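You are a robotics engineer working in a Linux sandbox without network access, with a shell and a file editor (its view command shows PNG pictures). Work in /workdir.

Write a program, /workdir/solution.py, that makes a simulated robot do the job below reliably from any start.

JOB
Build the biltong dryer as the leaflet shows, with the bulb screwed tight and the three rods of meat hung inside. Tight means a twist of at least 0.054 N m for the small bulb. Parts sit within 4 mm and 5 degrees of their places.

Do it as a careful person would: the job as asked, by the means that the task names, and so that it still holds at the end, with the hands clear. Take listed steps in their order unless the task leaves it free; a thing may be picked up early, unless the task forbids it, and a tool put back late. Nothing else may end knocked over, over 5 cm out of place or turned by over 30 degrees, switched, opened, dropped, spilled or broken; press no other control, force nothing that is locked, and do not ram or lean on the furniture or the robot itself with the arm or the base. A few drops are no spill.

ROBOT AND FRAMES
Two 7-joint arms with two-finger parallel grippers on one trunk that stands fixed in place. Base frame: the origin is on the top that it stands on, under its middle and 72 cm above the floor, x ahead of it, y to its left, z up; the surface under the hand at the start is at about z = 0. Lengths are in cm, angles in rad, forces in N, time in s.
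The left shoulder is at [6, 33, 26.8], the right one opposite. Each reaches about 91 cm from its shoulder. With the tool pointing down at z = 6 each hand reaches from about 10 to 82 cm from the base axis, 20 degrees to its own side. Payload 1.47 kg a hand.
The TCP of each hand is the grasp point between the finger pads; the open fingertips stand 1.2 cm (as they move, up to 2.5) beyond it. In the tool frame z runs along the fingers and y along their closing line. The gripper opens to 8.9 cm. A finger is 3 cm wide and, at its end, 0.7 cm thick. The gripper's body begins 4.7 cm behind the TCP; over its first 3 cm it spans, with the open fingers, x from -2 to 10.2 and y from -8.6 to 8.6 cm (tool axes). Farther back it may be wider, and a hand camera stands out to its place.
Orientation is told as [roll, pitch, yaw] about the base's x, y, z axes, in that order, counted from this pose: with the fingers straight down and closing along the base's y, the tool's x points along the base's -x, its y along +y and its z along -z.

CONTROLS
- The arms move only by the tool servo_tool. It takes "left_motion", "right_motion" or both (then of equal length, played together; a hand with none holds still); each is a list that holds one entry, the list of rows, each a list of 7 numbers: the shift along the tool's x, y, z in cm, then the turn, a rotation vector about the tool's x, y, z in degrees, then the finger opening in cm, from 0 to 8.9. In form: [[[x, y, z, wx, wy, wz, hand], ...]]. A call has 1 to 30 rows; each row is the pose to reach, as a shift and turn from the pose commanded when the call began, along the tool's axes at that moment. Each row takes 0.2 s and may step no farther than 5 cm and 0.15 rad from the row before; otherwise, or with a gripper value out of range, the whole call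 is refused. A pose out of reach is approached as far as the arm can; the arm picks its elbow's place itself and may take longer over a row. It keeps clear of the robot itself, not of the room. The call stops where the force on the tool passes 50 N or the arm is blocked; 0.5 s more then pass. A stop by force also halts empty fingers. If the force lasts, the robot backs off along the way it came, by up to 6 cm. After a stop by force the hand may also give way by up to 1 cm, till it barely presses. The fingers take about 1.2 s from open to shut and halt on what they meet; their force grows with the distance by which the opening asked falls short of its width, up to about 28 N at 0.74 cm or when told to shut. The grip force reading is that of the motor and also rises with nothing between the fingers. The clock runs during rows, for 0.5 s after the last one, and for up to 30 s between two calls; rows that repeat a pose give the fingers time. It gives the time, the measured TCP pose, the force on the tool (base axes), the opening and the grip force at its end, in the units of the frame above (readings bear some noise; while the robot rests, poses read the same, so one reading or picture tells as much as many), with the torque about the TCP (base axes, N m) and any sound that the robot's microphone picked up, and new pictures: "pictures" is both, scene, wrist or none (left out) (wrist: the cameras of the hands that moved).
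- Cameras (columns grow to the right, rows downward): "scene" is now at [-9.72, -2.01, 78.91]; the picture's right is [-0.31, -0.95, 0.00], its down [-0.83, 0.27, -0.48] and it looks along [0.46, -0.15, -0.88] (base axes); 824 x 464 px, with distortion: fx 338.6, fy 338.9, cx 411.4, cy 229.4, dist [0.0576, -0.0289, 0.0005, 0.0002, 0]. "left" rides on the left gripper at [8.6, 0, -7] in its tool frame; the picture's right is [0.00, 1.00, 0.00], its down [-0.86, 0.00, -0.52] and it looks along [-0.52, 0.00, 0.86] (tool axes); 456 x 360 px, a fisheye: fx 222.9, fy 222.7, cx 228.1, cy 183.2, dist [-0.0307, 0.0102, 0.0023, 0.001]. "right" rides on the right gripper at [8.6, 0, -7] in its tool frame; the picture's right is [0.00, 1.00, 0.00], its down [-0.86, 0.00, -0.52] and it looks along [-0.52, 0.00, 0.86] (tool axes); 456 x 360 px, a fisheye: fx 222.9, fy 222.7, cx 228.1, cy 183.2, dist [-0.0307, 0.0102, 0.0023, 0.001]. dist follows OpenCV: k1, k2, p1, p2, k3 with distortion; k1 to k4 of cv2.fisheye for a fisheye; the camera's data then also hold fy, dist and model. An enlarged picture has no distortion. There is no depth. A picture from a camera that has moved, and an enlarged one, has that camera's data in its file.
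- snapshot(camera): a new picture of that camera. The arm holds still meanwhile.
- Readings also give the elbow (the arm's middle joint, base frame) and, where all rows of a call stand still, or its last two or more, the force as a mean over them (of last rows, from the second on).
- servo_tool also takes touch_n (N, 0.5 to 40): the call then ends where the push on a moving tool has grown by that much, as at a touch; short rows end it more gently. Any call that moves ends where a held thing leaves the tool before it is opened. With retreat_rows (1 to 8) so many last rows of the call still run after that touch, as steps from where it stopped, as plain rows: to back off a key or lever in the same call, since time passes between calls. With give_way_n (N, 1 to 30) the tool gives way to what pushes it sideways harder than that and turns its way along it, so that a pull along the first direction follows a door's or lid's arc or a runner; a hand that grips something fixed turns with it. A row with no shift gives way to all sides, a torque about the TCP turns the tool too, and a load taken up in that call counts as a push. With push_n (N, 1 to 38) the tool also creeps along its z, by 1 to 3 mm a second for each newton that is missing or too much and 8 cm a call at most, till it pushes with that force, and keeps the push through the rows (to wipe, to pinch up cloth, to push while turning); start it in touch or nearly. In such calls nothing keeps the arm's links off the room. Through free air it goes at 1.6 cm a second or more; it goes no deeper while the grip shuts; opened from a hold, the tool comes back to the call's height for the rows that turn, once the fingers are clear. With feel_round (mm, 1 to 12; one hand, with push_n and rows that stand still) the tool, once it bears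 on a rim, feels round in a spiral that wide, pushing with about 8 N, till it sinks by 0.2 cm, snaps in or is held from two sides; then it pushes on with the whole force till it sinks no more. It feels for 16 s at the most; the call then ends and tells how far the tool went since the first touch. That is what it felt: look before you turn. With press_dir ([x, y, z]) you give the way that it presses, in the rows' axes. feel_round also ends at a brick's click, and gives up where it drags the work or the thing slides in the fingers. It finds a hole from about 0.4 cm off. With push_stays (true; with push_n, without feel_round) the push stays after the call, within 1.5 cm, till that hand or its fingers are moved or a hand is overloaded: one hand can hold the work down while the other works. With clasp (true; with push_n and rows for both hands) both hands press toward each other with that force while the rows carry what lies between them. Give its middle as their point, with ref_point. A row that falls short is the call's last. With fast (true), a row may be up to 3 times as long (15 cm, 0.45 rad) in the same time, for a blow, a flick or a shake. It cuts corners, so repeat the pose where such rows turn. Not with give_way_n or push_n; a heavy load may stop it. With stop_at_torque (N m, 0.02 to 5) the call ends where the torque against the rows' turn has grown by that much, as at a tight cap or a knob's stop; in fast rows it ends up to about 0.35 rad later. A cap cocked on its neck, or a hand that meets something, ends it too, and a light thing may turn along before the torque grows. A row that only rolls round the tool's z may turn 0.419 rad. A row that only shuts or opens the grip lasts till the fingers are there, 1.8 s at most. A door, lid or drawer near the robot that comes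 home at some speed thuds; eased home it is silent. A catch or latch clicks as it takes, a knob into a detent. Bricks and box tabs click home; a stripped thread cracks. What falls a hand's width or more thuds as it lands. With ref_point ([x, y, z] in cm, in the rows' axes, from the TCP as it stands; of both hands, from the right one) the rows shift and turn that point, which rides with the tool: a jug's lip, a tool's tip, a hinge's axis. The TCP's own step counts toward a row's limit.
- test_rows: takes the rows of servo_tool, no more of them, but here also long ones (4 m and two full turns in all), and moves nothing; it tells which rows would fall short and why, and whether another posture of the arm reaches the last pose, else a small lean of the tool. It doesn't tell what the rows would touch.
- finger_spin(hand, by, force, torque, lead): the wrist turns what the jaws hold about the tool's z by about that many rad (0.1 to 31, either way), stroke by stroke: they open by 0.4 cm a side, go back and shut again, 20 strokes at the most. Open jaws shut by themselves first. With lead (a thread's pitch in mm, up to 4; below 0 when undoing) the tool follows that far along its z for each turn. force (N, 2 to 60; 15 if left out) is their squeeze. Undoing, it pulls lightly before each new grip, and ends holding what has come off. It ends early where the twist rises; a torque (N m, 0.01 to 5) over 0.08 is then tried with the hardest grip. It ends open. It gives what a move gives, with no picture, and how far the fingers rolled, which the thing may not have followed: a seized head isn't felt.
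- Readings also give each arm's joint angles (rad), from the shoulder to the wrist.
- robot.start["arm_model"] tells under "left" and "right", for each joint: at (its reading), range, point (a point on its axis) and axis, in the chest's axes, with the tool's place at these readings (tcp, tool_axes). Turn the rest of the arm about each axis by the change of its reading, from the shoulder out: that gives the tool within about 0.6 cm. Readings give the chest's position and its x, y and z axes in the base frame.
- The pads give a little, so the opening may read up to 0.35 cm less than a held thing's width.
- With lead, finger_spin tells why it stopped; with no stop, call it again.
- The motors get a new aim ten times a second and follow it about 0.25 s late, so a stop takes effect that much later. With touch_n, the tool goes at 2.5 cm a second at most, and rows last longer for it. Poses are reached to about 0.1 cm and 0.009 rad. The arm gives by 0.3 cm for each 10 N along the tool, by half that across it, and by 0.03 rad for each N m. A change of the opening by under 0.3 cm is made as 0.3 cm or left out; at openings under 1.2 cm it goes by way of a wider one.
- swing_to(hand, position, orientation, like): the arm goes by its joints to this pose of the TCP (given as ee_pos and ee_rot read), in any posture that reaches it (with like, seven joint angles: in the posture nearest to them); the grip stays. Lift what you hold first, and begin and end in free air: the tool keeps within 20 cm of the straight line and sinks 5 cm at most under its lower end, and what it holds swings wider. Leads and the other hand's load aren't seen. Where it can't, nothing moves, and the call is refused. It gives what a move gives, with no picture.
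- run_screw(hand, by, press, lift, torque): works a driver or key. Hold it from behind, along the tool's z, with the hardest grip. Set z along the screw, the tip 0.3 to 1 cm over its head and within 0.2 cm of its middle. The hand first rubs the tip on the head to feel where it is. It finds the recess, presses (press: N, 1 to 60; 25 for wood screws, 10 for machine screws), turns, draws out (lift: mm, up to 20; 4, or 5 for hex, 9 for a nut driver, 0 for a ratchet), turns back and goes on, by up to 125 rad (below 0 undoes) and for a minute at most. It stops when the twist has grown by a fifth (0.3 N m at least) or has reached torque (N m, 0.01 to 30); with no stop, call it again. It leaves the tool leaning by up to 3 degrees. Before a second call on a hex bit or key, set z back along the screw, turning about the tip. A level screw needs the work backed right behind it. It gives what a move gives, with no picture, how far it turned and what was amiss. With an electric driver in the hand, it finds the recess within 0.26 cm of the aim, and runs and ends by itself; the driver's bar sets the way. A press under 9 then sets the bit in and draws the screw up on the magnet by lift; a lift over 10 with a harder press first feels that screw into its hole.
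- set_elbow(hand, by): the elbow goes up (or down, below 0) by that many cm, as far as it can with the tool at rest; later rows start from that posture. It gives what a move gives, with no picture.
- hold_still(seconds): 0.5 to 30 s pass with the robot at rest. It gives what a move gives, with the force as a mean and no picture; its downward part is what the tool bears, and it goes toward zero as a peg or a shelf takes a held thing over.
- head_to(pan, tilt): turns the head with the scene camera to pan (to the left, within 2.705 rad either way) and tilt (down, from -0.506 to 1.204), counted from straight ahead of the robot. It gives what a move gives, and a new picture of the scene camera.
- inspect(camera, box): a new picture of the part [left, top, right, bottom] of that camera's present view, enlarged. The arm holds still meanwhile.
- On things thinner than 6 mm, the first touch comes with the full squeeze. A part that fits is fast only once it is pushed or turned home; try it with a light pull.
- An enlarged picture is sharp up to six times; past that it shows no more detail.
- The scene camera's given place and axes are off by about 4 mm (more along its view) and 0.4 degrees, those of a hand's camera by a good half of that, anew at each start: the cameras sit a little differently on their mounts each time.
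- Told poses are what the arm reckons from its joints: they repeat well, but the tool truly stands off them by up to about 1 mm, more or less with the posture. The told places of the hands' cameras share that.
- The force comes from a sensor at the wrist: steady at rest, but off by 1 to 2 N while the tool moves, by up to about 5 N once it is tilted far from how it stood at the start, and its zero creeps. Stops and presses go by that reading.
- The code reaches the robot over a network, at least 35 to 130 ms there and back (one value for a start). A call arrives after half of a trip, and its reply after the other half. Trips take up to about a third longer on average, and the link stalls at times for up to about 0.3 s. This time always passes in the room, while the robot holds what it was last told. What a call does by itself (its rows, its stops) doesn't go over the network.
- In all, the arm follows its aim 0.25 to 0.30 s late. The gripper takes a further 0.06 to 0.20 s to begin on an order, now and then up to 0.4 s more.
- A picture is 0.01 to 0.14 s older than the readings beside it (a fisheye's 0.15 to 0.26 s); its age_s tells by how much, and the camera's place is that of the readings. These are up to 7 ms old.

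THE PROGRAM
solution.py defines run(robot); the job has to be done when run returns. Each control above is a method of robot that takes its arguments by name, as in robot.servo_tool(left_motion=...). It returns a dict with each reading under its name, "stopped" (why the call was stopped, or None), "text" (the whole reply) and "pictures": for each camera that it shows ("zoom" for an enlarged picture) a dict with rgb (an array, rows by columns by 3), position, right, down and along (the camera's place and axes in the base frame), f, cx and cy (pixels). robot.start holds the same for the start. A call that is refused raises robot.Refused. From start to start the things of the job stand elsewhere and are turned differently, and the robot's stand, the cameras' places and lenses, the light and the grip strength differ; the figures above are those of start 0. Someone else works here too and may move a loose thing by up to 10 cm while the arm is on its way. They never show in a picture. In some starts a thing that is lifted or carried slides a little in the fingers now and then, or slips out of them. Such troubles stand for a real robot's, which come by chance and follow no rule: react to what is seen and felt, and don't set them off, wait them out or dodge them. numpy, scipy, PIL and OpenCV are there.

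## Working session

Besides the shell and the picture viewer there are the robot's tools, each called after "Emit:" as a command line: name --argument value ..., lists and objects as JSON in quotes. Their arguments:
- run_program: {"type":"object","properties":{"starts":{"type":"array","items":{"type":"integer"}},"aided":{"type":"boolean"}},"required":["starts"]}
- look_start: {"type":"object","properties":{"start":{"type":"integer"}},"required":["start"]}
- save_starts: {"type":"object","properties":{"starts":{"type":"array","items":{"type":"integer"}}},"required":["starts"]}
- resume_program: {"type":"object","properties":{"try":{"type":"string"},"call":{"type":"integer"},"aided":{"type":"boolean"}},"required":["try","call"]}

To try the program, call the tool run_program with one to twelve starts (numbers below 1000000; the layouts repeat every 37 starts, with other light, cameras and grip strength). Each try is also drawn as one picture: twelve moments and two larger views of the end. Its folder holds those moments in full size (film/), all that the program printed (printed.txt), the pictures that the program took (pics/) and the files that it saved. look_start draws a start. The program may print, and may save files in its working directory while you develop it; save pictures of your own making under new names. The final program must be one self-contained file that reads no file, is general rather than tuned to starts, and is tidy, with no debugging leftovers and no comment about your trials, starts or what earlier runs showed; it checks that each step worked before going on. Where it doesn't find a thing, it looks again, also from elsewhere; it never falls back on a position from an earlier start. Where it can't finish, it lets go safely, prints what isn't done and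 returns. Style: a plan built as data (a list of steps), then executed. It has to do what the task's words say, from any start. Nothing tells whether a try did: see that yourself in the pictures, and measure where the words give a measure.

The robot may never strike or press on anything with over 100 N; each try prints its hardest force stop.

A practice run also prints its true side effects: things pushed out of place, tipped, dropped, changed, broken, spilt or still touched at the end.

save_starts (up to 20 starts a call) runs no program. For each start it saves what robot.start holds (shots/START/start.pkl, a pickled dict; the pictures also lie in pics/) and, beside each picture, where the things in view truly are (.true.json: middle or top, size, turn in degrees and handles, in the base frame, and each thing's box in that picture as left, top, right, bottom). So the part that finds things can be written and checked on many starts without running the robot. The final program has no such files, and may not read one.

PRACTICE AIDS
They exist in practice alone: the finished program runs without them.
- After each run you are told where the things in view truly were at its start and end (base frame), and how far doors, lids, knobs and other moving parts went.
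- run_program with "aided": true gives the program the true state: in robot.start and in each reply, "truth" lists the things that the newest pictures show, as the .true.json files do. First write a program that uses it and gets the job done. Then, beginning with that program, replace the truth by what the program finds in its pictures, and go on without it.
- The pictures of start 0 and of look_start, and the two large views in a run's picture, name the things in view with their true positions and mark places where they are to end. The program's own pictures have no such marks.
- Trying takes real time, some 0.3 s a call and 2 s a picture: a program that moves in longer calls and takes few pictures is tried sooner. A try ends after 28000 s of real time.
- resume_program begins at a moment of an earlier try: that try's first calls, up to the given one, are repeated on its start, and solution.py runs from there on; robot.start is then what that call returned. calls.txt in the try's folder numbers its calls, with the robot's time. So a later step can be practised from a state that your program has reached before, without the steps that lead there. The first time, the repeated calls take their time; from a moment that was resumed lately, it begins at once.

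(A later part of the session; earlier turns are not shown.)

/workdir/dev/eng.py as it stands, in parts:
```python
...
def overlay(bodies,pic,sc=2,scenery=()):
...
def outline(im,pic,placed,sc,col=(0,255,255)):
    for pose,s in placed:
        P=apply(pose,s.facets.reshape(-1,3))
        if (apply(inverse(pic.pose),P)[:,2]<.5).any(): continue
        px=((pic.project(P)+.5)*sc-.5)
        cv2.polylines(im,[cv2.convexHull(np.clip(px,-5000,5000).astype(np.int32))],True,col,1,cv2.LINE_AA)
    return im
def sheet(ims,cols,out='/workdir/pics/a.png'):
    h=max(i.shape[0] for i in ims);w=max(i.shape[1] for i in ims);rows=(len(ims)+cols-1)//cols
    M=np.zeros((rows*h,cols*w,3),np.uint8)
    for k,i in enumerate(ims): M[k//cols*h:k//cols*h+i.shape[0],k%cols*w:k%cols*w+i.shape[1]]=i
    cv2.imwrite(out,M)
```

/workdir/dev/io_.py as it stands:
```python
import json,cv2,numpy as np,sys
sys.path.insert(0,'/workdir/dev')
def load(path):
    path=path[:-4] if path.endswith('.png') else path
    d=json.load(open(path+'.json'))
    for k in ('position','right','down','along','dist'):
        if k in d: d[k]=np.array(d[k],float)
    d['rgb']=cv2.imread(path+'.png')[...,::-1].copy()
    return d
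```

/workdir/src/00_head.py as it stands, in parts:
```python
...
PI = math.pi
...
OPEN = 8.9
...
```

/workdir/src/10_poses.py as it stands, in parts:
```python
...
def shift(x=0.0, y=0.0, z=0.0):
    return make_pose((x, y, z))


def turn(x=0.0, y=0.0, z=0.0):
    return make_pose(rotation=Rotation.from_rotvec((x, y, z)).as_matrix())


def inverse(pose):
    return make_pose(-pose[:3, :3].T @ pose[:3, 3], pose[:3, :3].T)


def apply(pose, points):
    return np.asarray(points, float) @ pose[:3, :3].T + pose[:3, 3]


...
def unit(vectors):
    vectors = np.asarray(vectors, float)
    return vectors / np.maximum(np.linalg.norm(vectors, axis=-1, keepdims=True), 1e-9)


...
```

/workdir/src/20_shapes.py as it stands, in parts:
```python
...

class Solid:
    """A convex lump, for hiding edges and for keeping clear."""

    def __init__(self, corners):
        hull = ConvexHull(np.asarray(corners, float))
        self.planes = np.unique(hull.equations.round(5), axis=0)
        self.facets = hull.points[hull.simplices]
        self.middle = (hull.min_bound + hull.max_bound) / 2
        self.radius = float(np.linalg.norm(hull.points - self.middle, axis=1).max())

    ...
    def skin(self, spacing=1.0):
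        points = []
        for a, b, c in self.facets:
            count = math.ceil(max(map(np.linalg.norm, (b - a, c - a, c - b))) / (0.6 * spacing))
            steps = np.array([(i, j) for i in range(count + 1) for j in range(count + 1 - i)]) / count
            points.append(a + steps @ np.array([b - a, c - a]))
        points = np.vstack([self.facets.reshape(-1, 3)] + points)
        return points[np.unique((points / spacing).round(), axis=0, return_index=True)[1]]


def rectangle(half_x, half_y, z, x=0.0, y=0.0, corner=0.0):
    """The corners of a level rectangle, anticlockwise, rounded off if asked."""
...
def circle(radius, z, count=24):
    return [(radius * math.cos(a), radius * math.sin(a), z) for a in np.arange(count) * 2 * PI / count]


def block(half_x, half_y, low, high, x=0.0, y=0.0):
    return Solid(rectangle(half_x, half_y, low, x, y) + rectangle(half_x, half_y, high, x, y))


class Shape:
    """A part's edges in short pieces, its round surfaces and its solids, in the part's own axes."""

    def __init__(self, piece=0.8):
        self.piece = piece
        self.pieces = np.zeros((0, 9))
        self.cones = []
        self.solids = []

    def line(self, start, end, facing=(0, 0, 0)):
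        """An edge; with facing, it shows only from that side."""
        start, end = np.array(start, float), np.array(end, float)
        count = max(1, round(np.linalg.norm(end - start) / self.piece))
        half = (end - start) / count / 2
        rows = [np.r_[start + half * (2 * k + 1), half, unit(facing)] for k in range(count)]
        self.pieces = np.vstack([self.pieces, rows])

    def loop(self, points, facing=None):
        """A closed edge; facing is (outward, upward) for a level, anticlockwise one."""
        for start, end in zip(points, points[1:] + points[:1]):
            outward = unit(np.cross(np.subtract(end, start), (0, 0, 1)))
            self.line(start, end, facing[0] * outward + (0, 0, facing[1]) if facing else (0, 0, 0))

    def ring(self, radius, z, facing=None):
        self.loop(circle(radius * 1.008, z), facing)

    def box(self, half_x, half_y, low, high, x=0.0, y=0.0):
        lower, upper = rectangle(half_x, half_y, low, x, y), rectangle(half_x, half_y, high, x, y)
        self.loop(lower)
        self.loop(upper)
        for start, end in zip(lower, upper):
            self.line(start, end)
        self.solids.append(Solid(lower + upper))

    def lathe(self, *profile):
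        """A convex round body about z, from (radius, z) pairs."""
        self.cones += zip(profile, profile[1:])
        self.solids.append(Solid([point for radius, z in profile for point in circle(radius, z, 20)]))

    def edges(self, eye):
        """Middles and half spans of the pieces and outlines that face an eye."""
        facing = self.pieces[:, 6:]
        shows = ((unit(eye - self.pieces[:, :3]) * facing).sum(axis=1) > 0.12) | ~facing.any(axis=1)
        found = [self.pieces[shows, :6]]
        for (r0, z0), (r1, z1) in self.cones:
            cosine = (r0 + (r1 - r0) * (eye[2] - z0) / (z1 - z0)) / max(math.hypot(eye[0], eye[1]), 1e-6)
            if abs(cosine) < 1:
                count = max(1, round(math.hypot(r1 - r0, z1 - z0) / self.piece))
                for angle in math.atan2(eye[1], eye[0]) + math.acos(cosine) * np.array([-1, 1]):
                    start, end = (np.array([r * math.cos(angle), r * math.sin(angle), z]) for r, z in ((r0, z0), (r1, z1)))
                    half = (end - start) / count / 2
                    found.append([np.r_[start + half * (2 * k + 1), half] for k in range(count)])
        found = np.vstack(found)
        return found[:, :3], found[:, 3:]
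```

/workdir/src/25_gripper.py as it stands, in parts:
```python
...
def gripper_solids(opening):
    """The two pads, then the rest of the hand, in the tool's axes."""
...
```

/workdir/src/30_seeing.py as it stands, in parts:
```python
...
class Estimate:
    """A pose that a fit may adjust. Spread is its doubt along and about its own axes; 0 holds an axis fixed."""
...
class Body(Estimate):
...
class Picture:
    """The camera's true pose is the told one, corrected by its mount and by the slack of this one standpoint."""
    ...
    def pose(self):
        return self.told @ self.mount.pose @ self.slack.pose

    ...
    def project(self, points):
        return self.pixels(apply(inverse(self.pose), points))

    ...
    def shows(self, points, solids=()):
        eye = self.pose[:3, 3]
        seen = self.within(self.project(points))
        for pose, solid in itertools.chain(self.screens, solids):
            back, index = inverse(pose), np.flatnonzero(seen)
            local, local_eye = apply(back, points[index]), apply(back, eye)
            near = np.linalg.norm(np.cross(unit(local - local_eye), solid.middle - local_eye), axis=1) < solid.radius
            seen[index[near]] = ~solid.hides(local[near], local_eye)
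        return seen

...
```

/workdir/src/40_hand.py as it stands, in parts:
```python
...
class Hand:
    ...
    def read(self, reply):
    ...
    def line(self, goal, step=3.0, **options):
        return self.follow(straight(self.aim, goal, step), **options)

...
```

Emit:
run_program --starts '[30,18,2]' --aided true

```text
start 30: the program ran to its end; ended at 39 s after 51 calls; force stops 1, the hardest at 63 N; side effects: none; picture: runs/013_start30/film.png
truly, at the start (base frame, cm): dryer base middle [31.0, -3.5, 2.2], turned -90.0 degrees; bulb guard middle [32.4, 24.0, 4.0], turned -94.0 degrees; drip dish middle [29.8, 49.9, 1.8], turned 84.0 degrees; end board middle [47.9, 33.9, 8.1], turned 176.0 degrees; window pane middle [39.3, 34.5, 7.4], turned -94.0 degrees; drip dish middle [27.2, 37.3, 2.0], turned -94.0 degrees; end board middle [52.4, 33.6, 8.1], turned 176.0 degrees; window pane middle [43.5, 34.2, 7.4], turned -94.0 degrees; rod of biltong middle [48.1, -41.9, 8.6], turned -91.0 degrees; rod of biltong middle [52.3, -42.0, 8.6], turned -91.0 degrees; rod of biltong middle [56.5, -42.1, 8.6], turned -91.0 degrees; dryer lid middle [29.3, -47.3, 2.3], turned -151.0 degrees; round fan middle [24.8, 28.5, 2.2], turned -94.0 degrees; small bulb middle [33.6, 30.9, 3.3], turned -94.0 degrees; biltong dryer leaflet middle [53.9, -3.4, 13.3], turned -89.0 degrees; panel rack middle [38.3, 34.6, 1.6], turned -94.0 degrees
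truly, at the end (base frame, cm): dryer base middle [31.0, -3.5, 2.2], turned -90.0 degrees; bulb guard middle [32.4, 24.0, 4.0], turned -94.0 degrees; drip dish middle [29.8, 49.9, 1.8], turned 84.0 degrees; end board middle [47.9, 33.9, 8.1], turned 176.0 degrees; window pane middle [39.3, 34.5, 7.4], turned -94.0 degrees; drip dish middle [27.2, 37.3, 2.0], turned -94.0 degrees; end board middle [52.4, 33.6, 8.1], turned 176.0 degrees; window pane middle [43.5, 34.2, 7.4], turned -94.0 degrees; rod of biltong middle [48.1, -41.9, 8.6], turned -91.0 degrees; rod of biltong middle [52.3, -42.0, 8.6], turned -91.0 degrees; rod of biltong middle [56.5, -42.1, 8.6], turned -91.0 degrees; dryer lid middle [29.3, -47.3, 2.3], turned -151.0 degrees; round fan middle [24.8, 28.5, 2.2], turned -94.0 degrees; small bulb middle [33.6, 30.9, 3.3], turned -94.0 degrees; biltong dryer leaflet middle [53.9, -3.4, 13.3], turned -89.0 degrees; rod stand middle [43.1, -41.8, 7.1], turned -91.0 degrees
park UNREACHABLE
park UNREACHABLE
calib0 UNREACHABLE
calib1 2.8 [36.15, 1.84, 30.67] [-0.061, 0.098, 0.124] F [2.2, -0.5, -1.0] T [0.02, 0.15, 0.21] w 8.88 elb [8.69, 34.3, 56.39] j7 -2.218 stopped in row 10 (left hand): the force on the tool passed  
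calib2 UNREACHABLE
survey0 6.3 [33.48, 15.25, 31.71] [-0.017, -0.127, 1.557] F [-0.4, -0.4, -0.2] T [0.05, -0.06, -0.02] w 8.88 elb [2.68, 42.09, 54.91] j7 -0.766  
survey1 UNREACHABLE
survey2 9.6 [58.93, 32.48, 31.67] [-0.004, -0.054, 3.138] F [-0.1, 0.0, -0.4] T [0.0, 0.0, 0.0] w 8.88 elb [17.82, 29.29, 53.9] j7 -0.106  
park 12.4 [46.14, 26.34, 38.08] [0.005, -0.651, -2.047] F [0.1, -0.1, -0.2] T [-0.01, 0.03, -0.01] w 8.88 elb [11.4, 33.69, 56.09] j7 0.976  
calib0 UNREACHABLE
calib1 14.3 [29.96, -4.97, 25.35] [0.033, 0.044, 0.024] F [0.1, 0.3, 0.1] T [-0.04, 0.0, 0.01] w 8.88 elb [3.0, -37.29, 56.11] j7 -2.335  
calib2 19.1 [32.37, 1.34, 24.95] [0.007, -0.148, -1.84] F [0.0, 0.5, 0.6] T [-0.07, 0.0, 0.0] w 8.88 elb [8.5, -29.3, 56.2] j7 -0.344  
survey0 22.6 [33.09, -26.49, 30.82] [0.0, -0.152, -1.567] F [0.1, 0.0, 0.1] T [0.01, 0.01, -0.01] w 8.88 elb [-5.61, -40.7, 53.1] j7 -1.112  
survey1 26.2 [51.43, -39.51, 31.83] [0.0, 0.002, -3.142] F [-0.4, 0.1, -0.1] T [-0.01, -0.07, 0.01] w 8.88 elb [9.0, -34.1, 56.4] j7 -0.124  
park 28.9 [46.24, -33.3, 38.18] [-0.003, -0.652, 2.045] F [0.0, 0.0, 0.1] T [0.0, 0.01, 0.02] w 8.88 elb [13.2, -34.6, 55.59] j7 0.841  
grip UNREACHABLE
grip UNREACHABLE
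grip UNREACHABLE
grip 38.4 [31.03, -3.54, 19.98] [-0.004, 0.0, 2.025] F [0.0, 0.2, 0.1] T [-0.05, 0.0, -0.02] w 0.96 elb [8.2, 30.21, 56.39] j7 -0.136

start 18: the program ran to its end; ended at 44 s after 42 calls; force stops 0; side effects: none; picture: runs/013_start18/film.png
truly, at the start (base frame, cm): dryer base middle [27.5, 11.4, 2.2], turned -90.0 degrees; bulb guard middle [30.9, 30.8, 3.3], turned 111.0 degrees; drip dish middle [24.5, 62.9, 1.9], turned 155.0 degrees; end board middle [43.1, 48.0, 8.1], turned -180.0 degrees; window pane middle [34.5, 48.0, 7.4], turned -90.0 degrees; drip dish middle [19.6, 41.3, 2.0], turned -173.0 degrees; end board middle [47.7, 48.0, 8.1], turned -180.0 degrees; window pane middle [38.7, 48.0, 7.4], turned -90.0 degrees; rod of biltong middle [41.4, -27.3, 8.6], turned -90.0 degrees; rod of biltong middle [45.6, -27.3, 8.6], turned -90.0 degrees; rod of biltong middle [49.8, -27.2, 8.6], turned -90.0 degrees; dryer lid middle [28.2, -27.4, 2.3], turned -90.0 degrees; round fan middle [6.3, 56.3, 1.5], turned 143.0 degrees; small bulb middle [29.1, 44.0, 3.3], turned -90.0 degrees; biltong dryer leaflet middle [51.4, 10.4, 13.3], turned -98.0 degrees; panel rack middle [33.5, 48.0, 1.6], turned -90.0 degrees
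truly, at the end (base frame, cm): dryer base middle [27.5, 11.4, 2.2], turned -90.0 degrees; bulb guard middle [30.9, 30.8, 3.3], turned 111.0 degrees; drip dish middle [24.5, 62.9, 1.9], turned 155.0 degrees; end board middle [43.1, 48.0, 8.1], turned -180.0 degrees; window pane middle [34.5, 48.0, 7.4], turned -90.0 degrees; drip dish middle [19.6, 41.3, 2.0], turned -173.0 degrees; end board middle [47.7, 48.0, 8.1], turned -180.0 degrees; window pane middle [38.7, 48.0, 7.4], turned -90.0 degrees; rod of biltong middle [41.4, -27.3, 8.6], turned -90.0 degrees; rod of biltong middle [45.6, -27.3, 8.6], turned -90.0 degrees; rod of biltong middle [49.8, -27.2, 8.6], turned -90.0 degrees; dryer lid middle [28.2, -27.4, 2.3], turned -90.0 degrees; round fan middle [6.3, 56.3, 1.5], turned 143.0 degrees; small bulb middle [29.1, 44.0, 3.3], turned -90.0 degrees; rod stand middle [36.4, -27.3, 7.1], turned -90.0 degrees; panel rack middle [33.5, 48.0, 1.6], turned -90.0 degrees
park 4.1 [42.7, 41.19, 38.14] [-0.004, -0.649, -2.042] F [0.8, -0.4, 0.9] T [0.12, 0.07, -0.09] w 8.89 elb [12.7, 36.0, 55.71] j7 0.681  
park UNREACHABLE
calib0 7.3 [29.41, 18.36, 24.19] [-0.004, -0.252, -1.841] F [0.3, -0.2, 0.6] T [0.04, 0.04, -0.01] w 8.89 elb [-10.8, 31.7, 51.39] j7 1.381  
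calib1 UNREACHABLE
calib2 UNREACHABLE
survey0 13.9 [29.47, 29.94, 31.29] [-0.002, -0.098, 1.571] F [-0.6, -0.3, 0.0] T [0.04, -0.1, -0.01] w 8.89 elb [-8.7, 45.4, 49.6] j7 -1.096  
survey1 20.2 [29.5, 57.73, 31.93] [0.002, 0.0, -1.566] F [0.2, -0.3, -0.2] T [0.04, 0.02, 0.0] w 8.89 elb [-4.11, 31.41, 54.8] j7 0.944  
survey2 23.5 [55.41, 47.41, 31.65] [0.0, -0.052, -3.142] F [0.2, 0.3, 0.4] T [-0.04, 0.02, 0.0] w 8.89 elb [16.01, 34.59, 54.79] j7 -0.312  
park 26.2 [42.65, 41.15, 38.09] [-0.002, -0.653, -2.042] F [0.6, -0.6, 1.2] T [0.16, 0.04, -0.08] w 8.89 elb [12.79, 35.69, 55.71] j7 0.672  
calib0 UNREACHABLE
calib1 28.8 [27.14, 11.39, 25.41] [-0.002, 0.053, -0.002] F [-0.4, -0.3, 0.4] T [0.05, -0.04, -0.01] w 8.89 elb [9.71, -26.51, 55.58] j7 -2.04  
calib2 33.7 [28.79, 16.21, 24.9] [-0.002, -0.15, -1.838] F [0.0, -0.4, 0.7] T [0.07, 0.01, -0.01] w 8.89 elb [12.8, -19.3, 52.3] j7 -0.134  
survey0 37.0 [29.46, -11.62, 30.89] [0.002, -0.152, -1.572] F [0.0, -0.1, 0.3] T [0.02, 0.01, 0.0] w 8.89 elb [1.2, -39.8, 55.39] j7 -0.703  
survey1 40.7 [47.85, -24.6, 31.81] [0.0, -0.002, 3.138] F [0.1, -0.1, 0.0] T [0.02, 0.02, -0.01] w 8.89 elb [6.3, -34.39, 56.49] j7 0.244  
park 43.4 [42.63, -18.4, 38.1] [-0.003, -0.651, 2.047] F [-0.2, -0.3, 0.5] T [0.0, -0.02, -0.03] w 8.89 elb [7.11, -34.39, 56.52] j7 1.152

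start 2: the program ran to its end; ended at 35 s after 38 calls; force stops 0; side effects: none; picture: runs/013_start2/film.png
truly, at the start (base frame, cm): dryer base middle [26.0, -8.5, 2.2], turned -90.0 degrees; bulb guard middle [56.9, 26.6, 3.3], turned 130.0 degrees; drip dish middle [22.3, 25.5, 2.0], turned 164.0 degrees; end board middle [43.1, 28.0, 8.1], turned 180.0 degrees; window pane middle [34.5, 28.0, 7.4], turned -90.0 degrees; drip dish middle [25.6, 48.0, 1.3], turned 72.0 degrees; end board middle [47.7, 28.0, 8.1], turned 180.0 degrees; window pane middle [38.7, 28.0, 7.4], turned -90.0 degrees; rod of biltong middle [37.4, -47.9, 8.6], turned -98.0 degrees; rod of biltong middle [41.6, -48.4, 8.6], turned -98.0 degrees; rod of biltong middle [45.7, -49.0, 8.6], turned -98.0 degrees; dryer lid middle [24.3, -46.0, 2.3], turned -98.0 degrees; round fan middle [4.4, 21.6, 1.5], turned -60.0 degrees; small bulb middle [29.1, 24.0, 3.3], turned -90.0 degrees; biltong dryer leaflet middle [48.5, -8.5, 13.3], turned -90.0 degrees; panel rack middle [33.5, 28.0, 1.6], turned -90.0 degrees
truly, at the end (base frame, cm): dryer base middle [26.0, -8.5, 2.2], turned -90.0 degrees; bulb guard middle [56.9, 26.6, 3.3], turned 130.0 degrees; drip dish middle [22.3, 25.5, 2.0], turned 164.0 degrees; end board middle [43.1, 28.0, 8.1], turned 180.0 degrees; window pane middle [34.5, 28.0, 7.4], turned -90.0 degrees; drip dish middle [25.6, 48.0, 1.3], turned 72.0 degrees; end board middle [47.7, 28.0, 8.1], turned 180.0 degrees; window pane middle [38.7, 28.0, 7.4], turned -90.0 degrees; rod of biltong middle [37.4, -47.9, 8.6], turned -98.0 degrees; rod of biltong middle [41.6, -48.4, 8.6], turned -98.0 degrees; rod of biltong middle [45.7,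 -49.0, 8.6], turned -98.0 degrees; dryer lid middle [24.3, -46.0, 2.3], turned -98.0 degrees; round fan middle [4.4, 21.6, 1.5], turned -60.0 degrees; small bulb middle [29.1, 24.0, 3.3], turned -90.0 degrees; rod stand middle [32.5, -47.2, 7.1], turned -98.0 degrees; panel rack middle [33.5, 28.0, 1.6], turned -90.0 degrees
park UNREACHABLE
park UNREACHABLE
calib0 UNREACHABLE
calib1 UNREACHABLE
calib2 UNREACHABLE
survey0 4.2 [27.99, 9.96, 31.32] [-0.002, -0.103, 1.572] F [-0.2, 0.2, 0.3] T [-0.03, -0.03, 0.0] w 8.88 elb [-0.59, 39.1, 55.2] j7 -0.728  
survey1 10.8 [28.0, 37.86, 31.94] [0.0, -0.002, -1.572] F [0.2, 0.1, -0.1] T [-0.01, 0.03, 0.01] w 8.88 elb [-12.91, 28.29, 49.28] j7 1.337  
survey2 14.2 [53.99, 27.46, 31.54] [-0.004, -0.052, 3.14] F [0.2, 0.1, 0.0] T [-0.02, 0.02, 0.0] w 8.88 elb [12.9, 32.19, 55.79] j7 0.112  
park 17.0 [41.21, 21.37, 38.11] [-0.002, -0.651, -2.04] F [0.6, -0.1, -0.8] T [-0.02, 0.14, -0.05] w 8.88 elb [5.8, 33.5, 56.61] j7 1.077  
calib0 UNREACHABLE
calib1 19.3 [25.63, -8.5, 25.35] [-0.002, 0.047, 0.0] F [-0.1, -0.1, -0.5] T [0.01, 0.0, -0.01] w 8.88 elb [2.1, -42.9, 54.61] j7 -2.185  
calib2 24.3 [27.37, -3.71, 24.94] [-0.002, -0.147, -1.838] F [0.4, -0.2, 0.3] T [0.04, 0.05, -0.01] w 8.88 elb [3.3, -34.0, 56.4] j7 -0.367  
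survey0 27.9 [27.98, -31.4, 30.85] [0.0, -0.15, -1.571] F [-0.3, 0.1, 0.2] T [-0.01, -0.04, 0.01] w 8.88 elb [-10.09, -45.32, 48.6] j7 -1.108  
survey1 31.8 [46.36, -44.51, 31.9] [0.002, -0.005, 3.136] F [-0.1, -0.2, -0.1] T [0.02, -0.02, 0.0] w 8.88 elb [4.71, -35.68, 56.4] j7 -0.183  
park 34.6 [41.22, -38.36, 38.18] [0.002, -0.649, 2.044] F [0.4, -0.1, 0.1] T [-0.01, 0.05, 0.03] w 8.88 elb [10.02, -35.3, 56.2] j7 0.738
```

```bash
cd /workdir && ls runs/013_start18 && cat >> dev/eng.py <<'E'
import pickle
def shots(run):
    out=[]
    for f in sorted(glob.glob(f'/workdir/runs/{run}/shot_*.pkl')): out.append(pickle.load(open(f,'rb')))
    return out
def screens_of(s): return [(p,so) for p,w in s['hands'].values() for so in gripper_solids(round(float(np.clip(w,0,OPEN)),1))]
def pic_of(s,mount=None,slack=None): return Picture(s['data'],mount or Estimate(s['mount']),slack,screens_of(s))
E
python3 - <<'E'
exec(open('/workdir/dev/eng.py').read())
S=shots('013_start18')
print([(s['camera'],s['tag']) for s in S])
ims=[]
for s in S[4:]:
    p=pic_of(s); ims.append(outline(overlay([],p,1),p,p.screens,1))
s=shots('013_start30')[-1];p=pic_of(s); ims.append(outline(overlay([],p,1),p,p.screens,1))
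sheet(ims,4)
sheet([overlay([],pic_of(s),1) for s in S[:4]],2,'/workdir/pics/b.png')
E
```

```text
calls.txt
film
film.png
pics
printed.txt
shot_001.pkl
shot_002.pkl
shot_003.pkl
shot_004.pkl
shot_005.pkl
shot_006.pkl
shot_007.pkl
shot_008.pkl
shot_009.pkl
shot_010.pkl
shot_011.pkl
shot_012.pkl
shot_013.pkl
shot_014.pkl
solution.py
[('scene', 'park'), ('scene', 'park'), ('scene', 'park'), ('scene', 'park'), ('left', 'calib0'), ('left', 'survey0'), ('left', 'survey1'), ('left', 'survey2'), ('left', 'park'), ('right', 'calib1'), ('right', 'calib2'), ('right', 'survey0'), ('right', 'survey1'), ('right', 'park')]
```

View /workdir/pics/a.png

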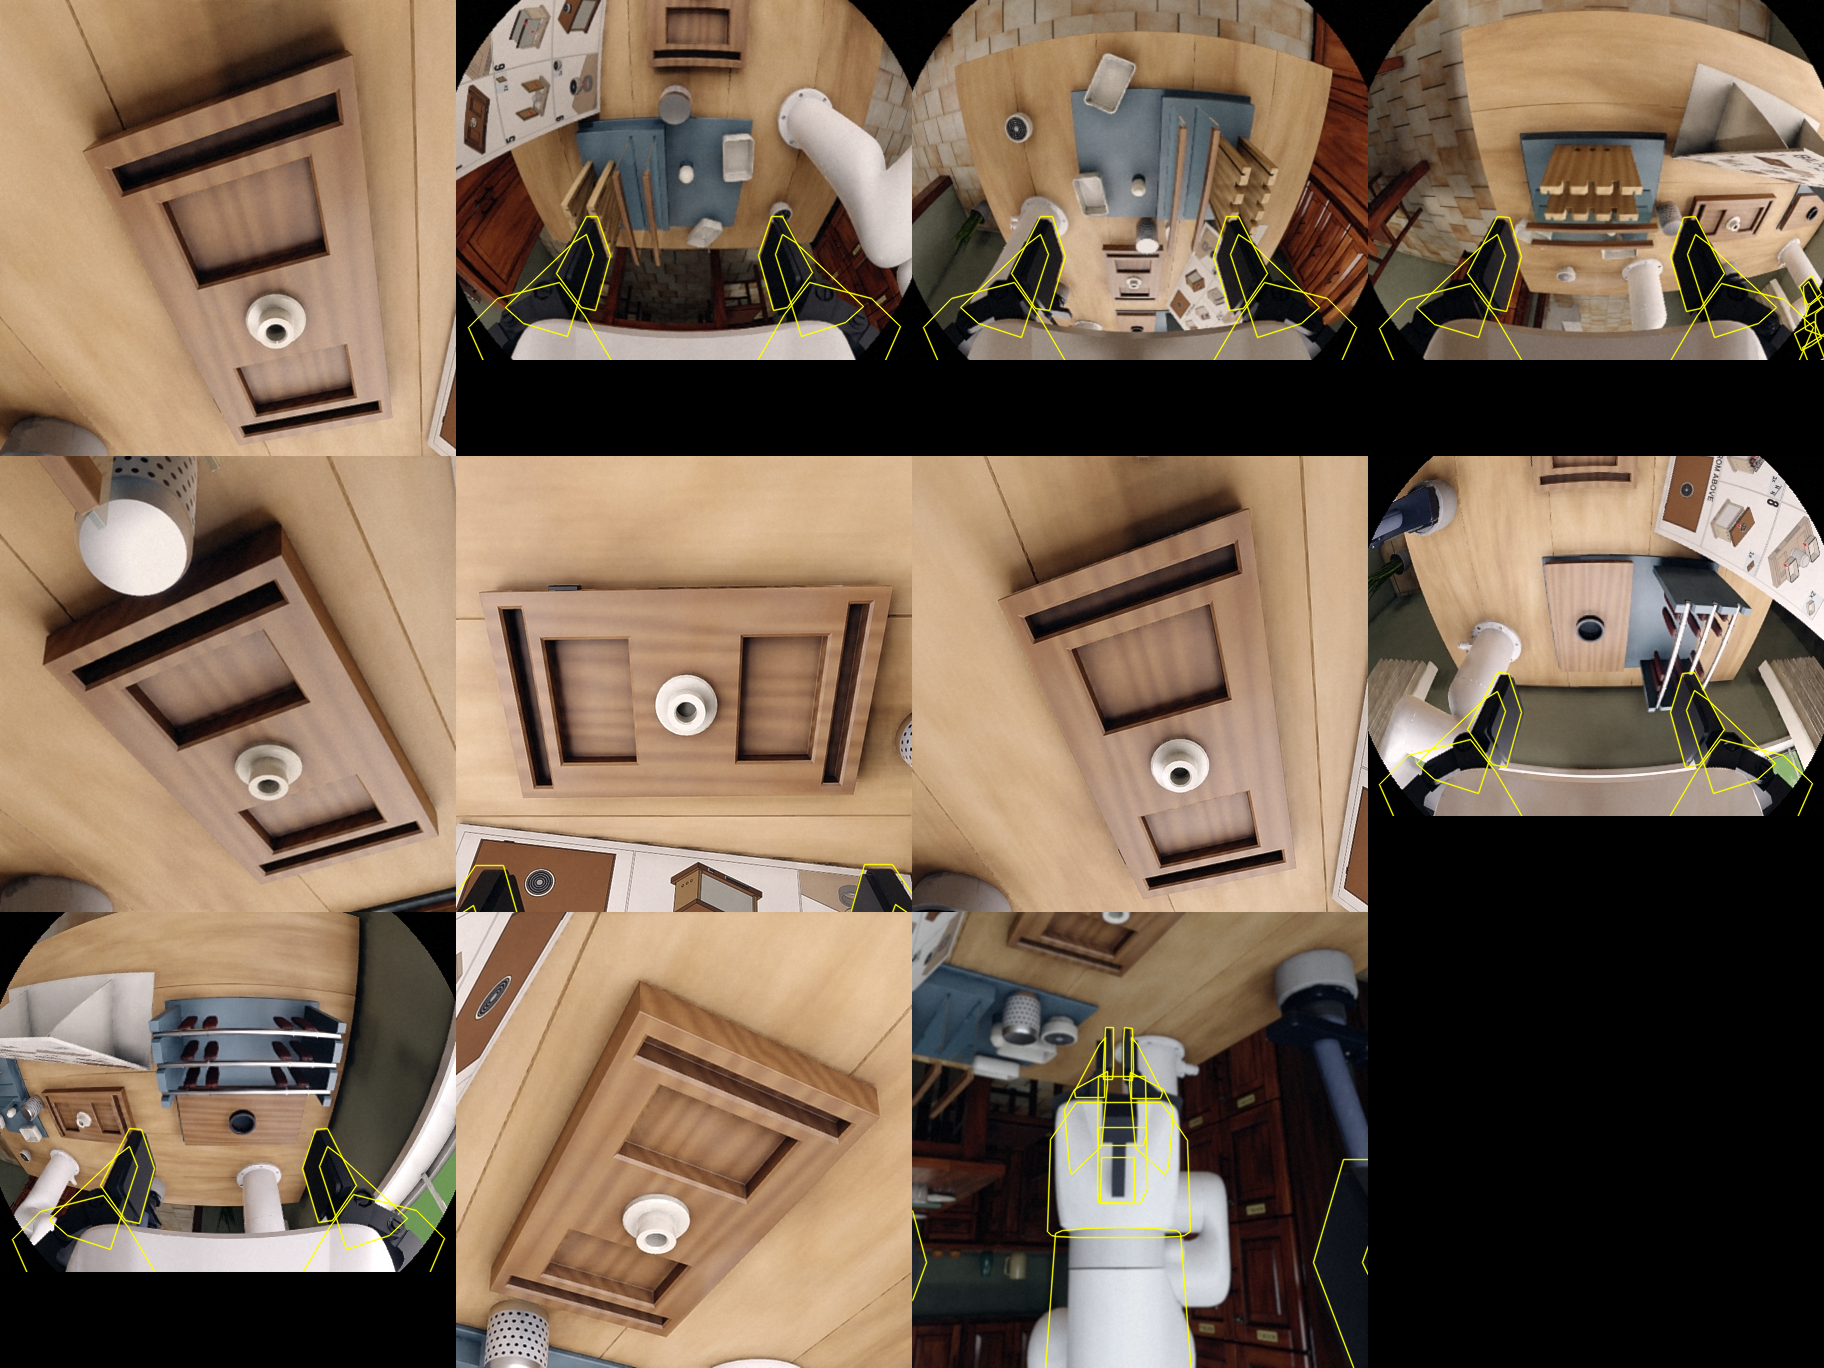

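```bash
cd /workdir && cat >> dev/eng.py <<'E'
def rectify(p,frame,z,hx,hy,res=20,grid=2):
    xs=np.arange(hx,-hx,-1/res);ys=np.arange(hy,-hy,-1/res)
    G=np.stack(np.broadcast_arrays(xs[:,None],ys[None,:],z),-1)
    px=p.project(apply(frame,G)).astype(np.float32)
    im=cv2.remap(p.rgb.astype(np.uint8)[...,::-1].copy(),px,None,cv2.INTER_CUBIC)
    for x in np.arange(-int(hx/grid)*grid,hx,grid):
        r=int((hx-x)*res);cv2.line(im,(0,r),(8,r),(0,255,255),1);cv2.putText(im,'%g'%x,(9,r+4),0,.35,(0,255,255))
        for y in np.arange(-int(hy/grid)*grid,hy,grid): cv2.circle(im,(int((hy-y)*res),r),1,(0,255,255),-1)
    for y in np.arange(-int(hy/grid)*grid,hy,grid):
        c=int((hy-y)*res);cv2.putText(im,'%g'%y,(c-8,10),0,.35,(0,255,255))
    return im
E
python3 - <<'E'
exec(open('/workdir/dev/eng.py').read())
S=shots('013_start18');P=[pic_of(s) for s in S]
rack=shift(33.5,48,0);stand=shift(36.4,-27.3,0)
sheet([rectify(P[6],rack,3.1,18,15),rectify(P[7],rack,3.1,18,15),rectify(P[5],rack,3.1,18,15),rectify(P[12],stand,14.2,18,15),rectify(P[12],stand,.7,18,15),rectify(P[11],stand,.7,18,15)],3)
s=shots('013_start30')[-1];p=pic_of(s);print(p.project(apply(s['hands']['left'][0],[[0,7,-13],[0,8,-19],[0,-8,-16]])))
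E
```

```text
[[292.331 296.122]
 [309.759 375.39 ]
 [105.322 334.692]]
```

View /workdir/pics/a.png

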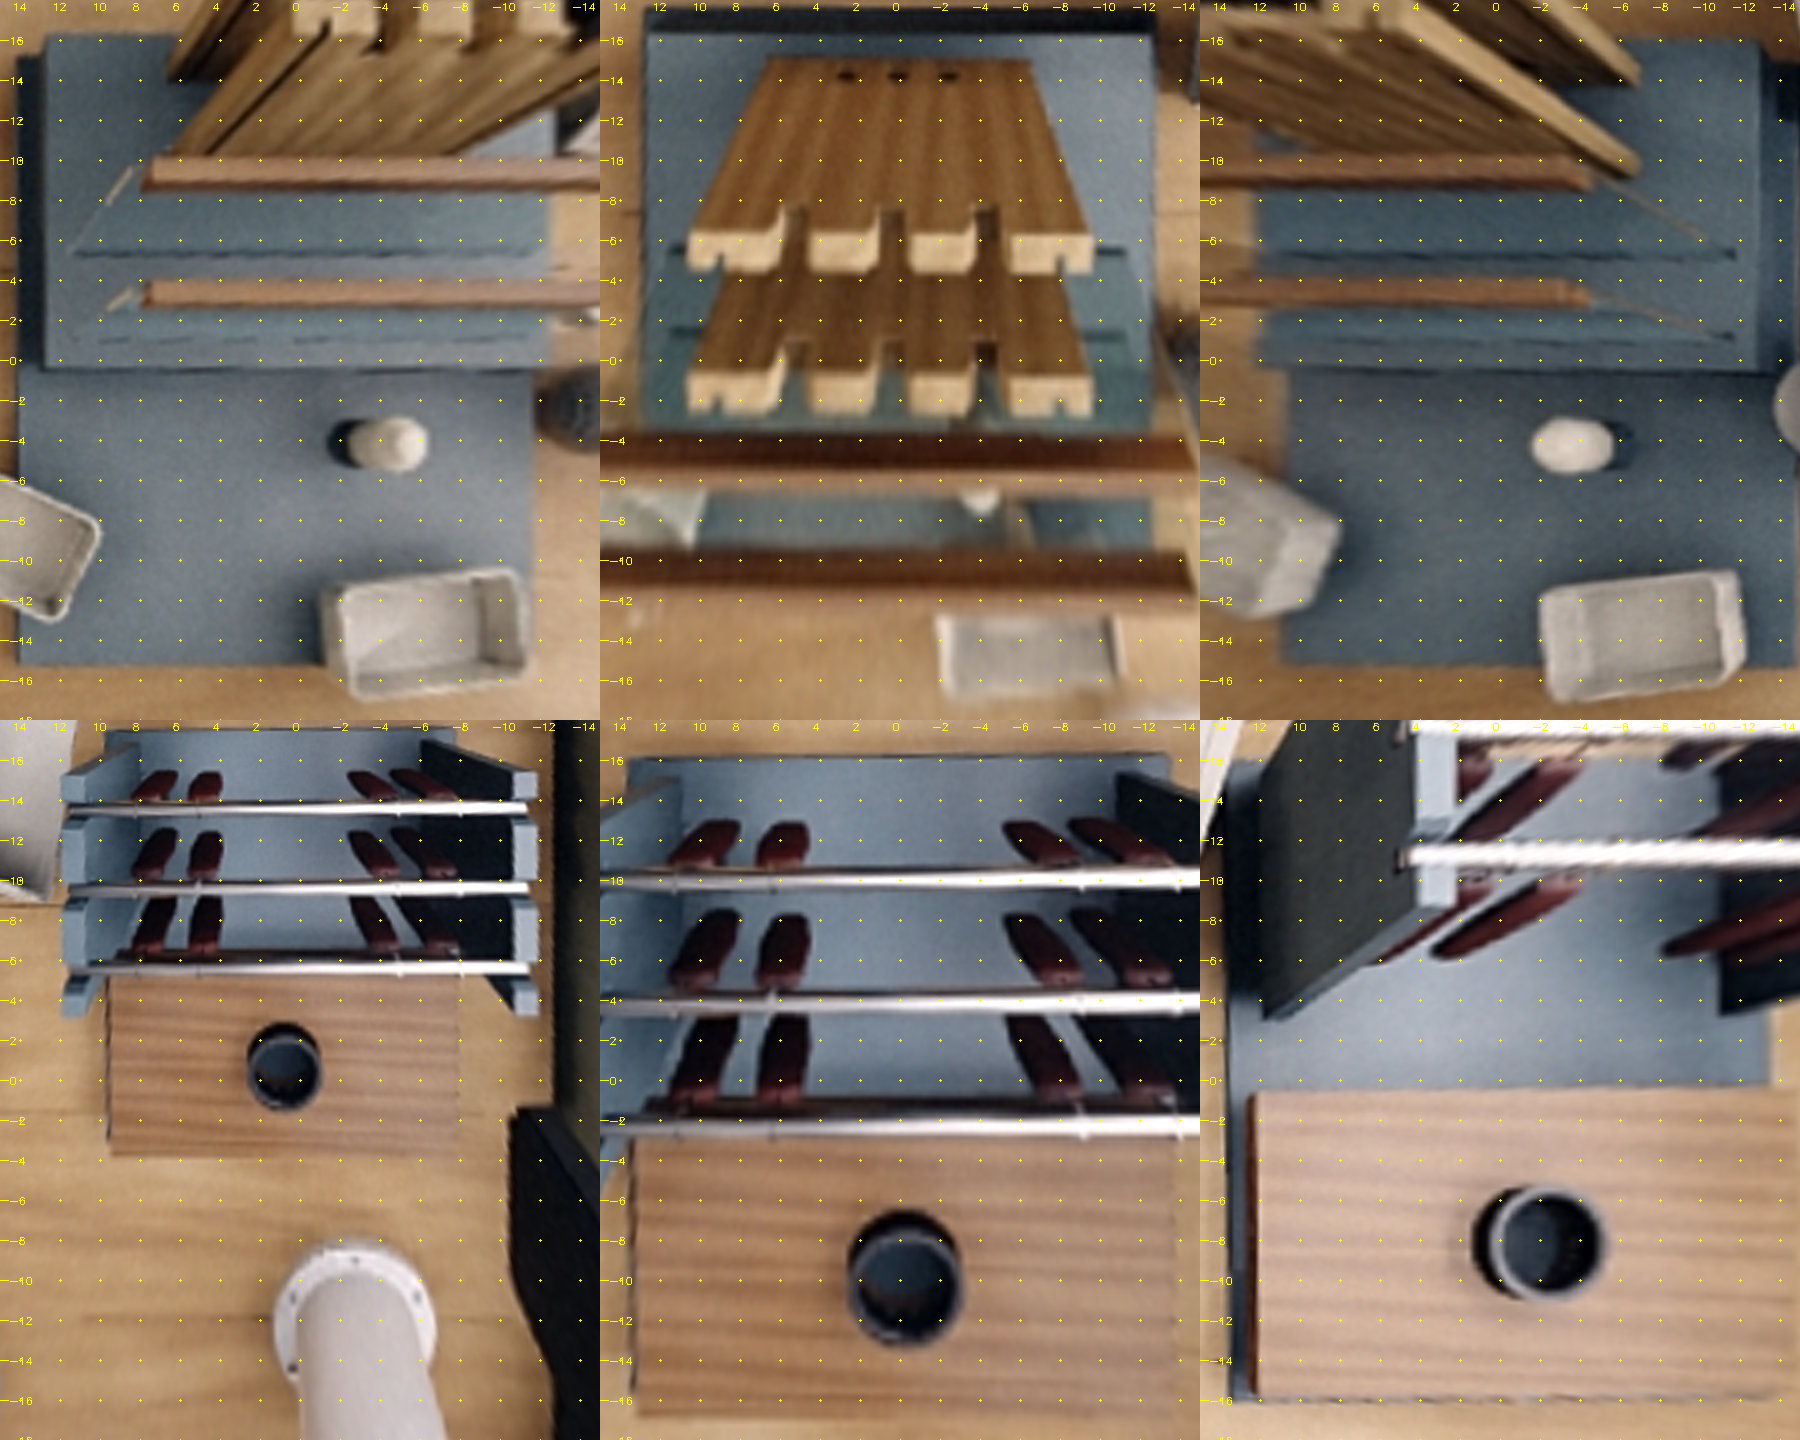

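```bash
cd /workdir && python3 - <<'E'
s=open('src/20_shapes.py').read()
i=s.index('class Shape:')
s=s[:i]+'''class Shape:
    """A part's edges in short pieces, its round surfaces and its solids, in the part's own axes."""

    def __init__(self, piece=0.8):
        self.piece = piece
        self.pieces = np.zeros((0, 9))
        self.cones = []
        self.solids = []

    def cut(self, start, end):
        count = max(1, round(np.linalg.norm(np.subtract(end, start)) / self.piece))
        half = np.subtract(end, start) / count / 2
        return np.array([np.r_[start + half * (2 * k + 1), half] for k in range(count)])

    def line(self, start, end, facing=(0, 0, 0)):
        """An edge; with facing, it shows only from that side."""
        self.pieces = np.vstack([self.pieces, [np.r_[row, unit(facing)] for row in self.cut(start, end)]])

    def loop(self, points, facing=None):
        """A closed edge; facing is (outward, upward) for a level, anticlockwise one."""
        for start, end in zip(points, points[1:] + points[:1]):
            outward = unit(np.cross(np.subtract(end, start), (0, 0, 1)))
            self.line(start, end, facing[0] * outward + (0, 0, facing[1]) if facing else (0, 0, 0))

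    def ring(self, radius, z, facing=None):
        self.loop(circle(radius * 1.008, z, 24 if radius > 1 else 12), facing)

    def box(self, half_x, half_y, low, high, x=0.0, y=0.0):
        lower, upper = rectangle(half_x, half_y, low, x, y), rectangle(half_x, half_y, high, x, y)
        self.loop(lower, SIDEWAYS)
        self.loop(upper)
        for start, end in zip(lower, upper):
            self.line(start, end)
        self.solids.append(Solid(lower + upper))

    def lathe(self, *profile, frame=np.eye(4)):
        """A convex round body about the frame's z, from (radius, z) pairs."""
        self.cones += [(frame, *pair) for pair in zip(profile, profile[1:])]
        self.solids.append(Solid(apply(frame, [point for radius, z in profile for point in circle(radius, z, 20)])))

    def include(self, other, pose):
        pieces = (other.pieces.reshape(-1, 3) @ pose[:3, :3].T).reshape(-1, 9)
        self.pieces = np.vstack([self.pieces, pieces + np.r_[pose[:3, 3], np.zeros(6)]])
        self.cones += [(pose @ frame, *ends) for frame, *ends in other.cones]
        self.solids += [Solid(apply(pose, solid.corners)) for solid in other.solids]

    def edges(self, eye):
        """Middles and half spans of the pieces and outlines that face an eye."""
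        facing = self.pieces[:, 6:]
        shows = ((unit(eye - self.pieces[:, :3]) * facing).sum(axis=1) > 0.12) | ~facing.any(axis=1)
        found = [self.pieces[shows, :6]]
        for frame, (r0, z0), (r1, z1) in self.cones:
            x, y, z = apply(inverse(frame), eye)
            cosine = (r0 + (r1 - r0) * (z - z0) / (z1 - z0)) / max(math.hypot(x, y), 1e-6)
            for side in (-1, 1) if abs(cosine) < 1 else ():
                spoke = frame @ turn(z=math.atan2(y, x) + side * math.acos(cosine))
                found.append(self.cut(*apply(spoke, [(r0, 0, z0), (r1, 0, z1)])))
        found = np.vstack(found)
        return found[:, :3], found[:, 3:]

    @functools.cached_property
    def skin(self):
        return np.vstack([solid.skin() for solid in self.solids])

    @functools.cached_property
    def corners(self):
        return np.vstack([solid.corners for solid in self.solids])
'''
s=s.replace("        self.facets = hull.points[hull.simplices]\n","        self.corners = hull.points[hull.vertices]\n        self.facets = hull.points[hull.simplices]\n")
s=s.replace("np.vstack([self.facets.reshape(-1, 3)] + points)","np.vstack([self.corners] + points)")
s=s.replace("class Solid:","SIDEWAYS, INWARD = (1, 0), (-1, 1)\n\n\nclass Solid:")
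open('src/20_shapes.py','w').write(s)
E
cat > src/27_kit.py <<'E'

# ---------------------------------------------------------------- the kit's parts, each standing on z = 0

MAT = 0.7
DECK = 2.4
POCKET_Y, SLOT_Y, GROOVE, NOTCH = 6.8, 11.51, 5.5, 3.2
BOARD_TOP, NOTCH_DEPTH = 14.8, 1.4


def base_shape():
    shape = Shape(1.0)
    shape.box(7.58, 13.4, 0.1, DECK)
    shape.solids = [block(7.58, 13.4, 0, DECK - 0.25)]
    for side in (-1, 1):
        for y, half_x, half_y in ((POCKET_Y, 4.575, 2.875), (SLOT_Y, 6.55, 0.635)):
            shape.loop(rectangle(half_x + 0.2, half_y + 0.2, DECK, y=side * y))
            shape.loop(rectangle(half_x, half_y, DECK - 0.22, y=side * y), INWARD)
    shape.lathe((2.22, DECK), (2.22, 2.8), (2.08, 3.0))
    shape.lathe((1.3, 3.0), (1.3, 4.4))
    for radius, z, facing in ((2.22, DECK, SIDEWAYS), (2.22, 2.8, None), (1.3, 4.4, None), (0.84, 4.4, None)):
        shape.ring(radius, z, facing)
    return shape


def bulb_shape():
    shape = Shape(0.4)
    shape.lathe((0.25, 0), (0.68, 0.3), (0.68, 1.35))
    shape.lathe((0.88, 1.35), (1.28, 2.05), (1.28, 3.85), (0.63, 4.9))
    for radius, z, facing in ((1.28, 2.05, SIDEWAYS), (1.28, 3.85, None), (0.63, 4.9, None)):
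        shape.ring(radius, z, facing)
    return shape


def guard_shape():
    shape = Shape(0.7)
    shape.lathe((2.57, 0), (2.57, 6.1), (2.28, 6.6))
    for radius, z, facing in ((2.57, 0.1, SIDEWAYS), (2.57, 1.2, SIDEWAYS), (2.57, 5.62, SIDEWAYS), (2.28, 6.6, None)):
        shape.ring(radius, z, facing)
    return shape


def dish_shape():
    shape = Shape(0.8)
    shape.loop(rectangle(4.5, 2.8, 0.4, corner=0.78), SIDEWAYS)
    shape.loop(rectangle(4.5, 2.8, 2.6, corner=0.78))
    shape.loop(rectangle(4.3, 2.6, 2.6, corner=0.58))
    shape.solids = [block(4.3, 2.6, 0, 0.2)]
    for side in (-1, 1):
        shape.solids += [block(4.2, 0.1, 0, 2.6, y=side * 2.7), block(0.1, 2.5, 0, 2.6, x=side * 4.4)]
    return shape


def board_shape():
    """Its grooves face -x."""
    shape, top, seat = Shape(0.7), BOARD_TOP, BOARD_TOP - NOTCH_DEPTH
    for side in (-1, 1):
        inner, near, far, end = (side * y for y in (NOTCH + 0.74, GROOVE - 0.185, GROOVE + 0.185, 6.48))
        shape.loop([(0.6, inner, top), (0.6, end, top), (-0.6, end, top), (-0.6, far, top), (-0.06, far, top),
                    (-0.06, near, top), (-0.6, near, top), (-0.6, inner, top)])
        shape.loop(rectangle(0.6, NOTCH / 2 - 0.74, top, y=side * NOTCH / 2))
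        shape.solids += [block(0.6, NOTCH / 2 - 0.74, seat, top, y=side * NOTCH / 2),
                         block(0.6, abs(end - inner) / 2, seat, top, y=(end + inner) / 2)]
        for y in (near, far):
            shape.line((-0.6, y, 0), (-0.6, y, top), (-1, 0, 0))
        x = side * 0.6
        for y in (-6.48, 6.48):
            shape.line((x, y, 0), (x, y, top))
        for y in (-NOTCH, 0, NOTCH):
            notch = [(x, y + across, z) for across, z in ((-0.74, top), (-0.46, top - 0.45), (-0.46, seat),
                                                          (0.46, seat), (0.46, top - 0.45), (0.74, top))]
            for start, stop in zip(notch, notch[1:]):
                shape.line(start, stop, (side, 0, 0))
    shape.loop(rectangle(0.6, 6.48, 0), SIDEWAYS)
    shape.solids.append(block(0.6, 6.48, 0, seat))
    return shape


def pane_shape():
    shape = Shape(1.0)
    shape.box(0.4, 10.82, 12.05, 13.4)
    for side in (-1, 1):
        shape.line((0, side * 11.35, 0), (0, side * 11.35, 13.4))
    shape.line((0, -11.35, 0), (0, 11.35, 0), (0, 0, 1))
    shape.solids.append(block(0.15, 11.35, 0, 13.4, glass=True))
    return shape


ROD_AXIS = 9.6


def rod_shape():
    shape, frame = Shape(1.0), shift(z=ROD_AXIS) @ turn(x=PI / 2)
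    shape.lathe((0.4, -12), (0.4, 12), frame=frame)
    for side in (-1, 1):
        shape.loop(list(apply(frame, circle(0.4, side * 12, 6))))
        shape.solids += [block(0.45, 0.95, 0, 8.0, y=side * y) for y in (5.3, 8.4)]
    return shape


def lid_shape():
    shape = Shape(1.0)
    shape.box(7.4, 13.0, 0, 1.6)
    shape.lathe((2.75, 1.6), (2.75, 3.2))
    for radius, z, facing in ((2.75, 1.6, SIDEWAYS), (2.75, 3.2, None), (2.33, 3.2, None)):
        shape.ring(radius, z, facing)
    return shape


def fan_shape():
    shape = Shape(0.7)
    shape.lathe((2.15, 0), (2.15, 1.35))
    shape.lathe((2.79, 1.35), (2.79, 2.85), (2.6, 3.0))
    for radius, z, facing in ((2.79, 1.35, SIDEWAYS), (2.79, 2.85, None), (2.4, 3.0, None), (0.57, 3.0, None)):
        shape.ring(radius, z, facing)
    return shape


def rack_shape():
    shape = Shape(1.5)
    shape.box(16.3, 13.8, 0, MAT)
    shape.box(8.4, 12.7, MAT, 3.1, x=7.9)
    shape.solids.append(block(1.2, 1.2, MAT, 2.1, x=-4.4, y=-4.0))
    return shape


def stand_shape():
    shape = Shape(1.5)
    shape.box(16.1, 13.4, 0, MAT)
    for side in (-1, 1):
        shape.box(6.0, 0.6, MAT, 14.2, x=9.2, y=side * SLOT_Y)
    return shape


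def leaflet_shape():
    shape = Shape(2.0)
    face = [(-9.6, 21, 0.2), (-9.6, -21, 0.2), (3.8, -21, 26.5), (3.8, 21, 26.5)]
    shape.loop(face)
    shape.solids.append(Solid(face + rectangle(9.65, 21, 0)))
    return shape
E
python3 - <<'E'
s=open('/workdir/src/20_shapes.py').read()
s=s.replace('''    def __init__(self, corners):
''','''    def __init__(self, corners, glass=False):
        self.glass = glass
''').replace('''def block(half_x, half_y, low, high, x=0.0, y=0.0):
    return Solid(rectangle(half_x, half_y, low, x, y) + rectangle(half_x, half_y, high, x, y))''','''def block(half_x, half_y, low, high, x=0.0, y=0.0, glass=False):
    return Solid(rectangle(half_x, half_y, low, x, y) + rectangle(half_x, half_y, high, x, y), glass)''').replace("Solid(apply(pose, solid.corners)) for","Solid(apply(pose, solid.corners), solid.glass) for")
open('/workdir/src/20_shapes.py','w').write(s)
s=open('/workdir/src/30_seeing.py').read()
s=s.replace('''        for pose, solid in itertools.chain(self.screens, solids):
            back''','''        for pose, solid in itertools.chain(self.screens, solids):
            if solid.glass:
                continue
            back''')
open('/workdir/src/30_seeing.py','w').write(s)
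E
cat >> dev/eng.py <<'E'
def truth(start):
    T={}
    for c in('scene','left','right'):
        for t in json.load(open(f'/workdir/shots/{start%37}/pics/000_{c}.true.json'))['things']: T[t['name'],tuple(t['centre'])]=t
    return list(T.values())
def true_poses(start,name):
    return [shift(t['centre'][0],t['centre'][1],t['centre'][2]-t['size'][2]/2)@turn(z=math.radians(t['yaw']+(180 if 'board' in name else 90))) for t in sorted(truth(start),key=lambda t:t['centre']) if name in t['name']]
E
python3 - <<'E'
exec(open('/workdir/dev/eng.py').read())
S=shots('013_start18');P=[pic_of(s) for s in S]
B=[]
for n,f in (('dryer base',base_shape),('small bulb',bulb_shape),('guard',guard_shape),('dish',dish_shape),('board',board_shape),('window',pane_shape),('rod of',rod_shape),('lid',lid_shape),('fan',fan_shape),('rack',rack_shape),('leaflet',leaflet_shape)):
    B+=[Body(f(),p) for p in true_poses(18,n)]
B.append(Body(stand_shape(),shift(36.4,-27.3,0)))
sheet([overlay(B,P[k],1.2) for k in (1,2,3)]+[overlay(B,P[12],1.5)],2)
E
```

```text
(no output)
```

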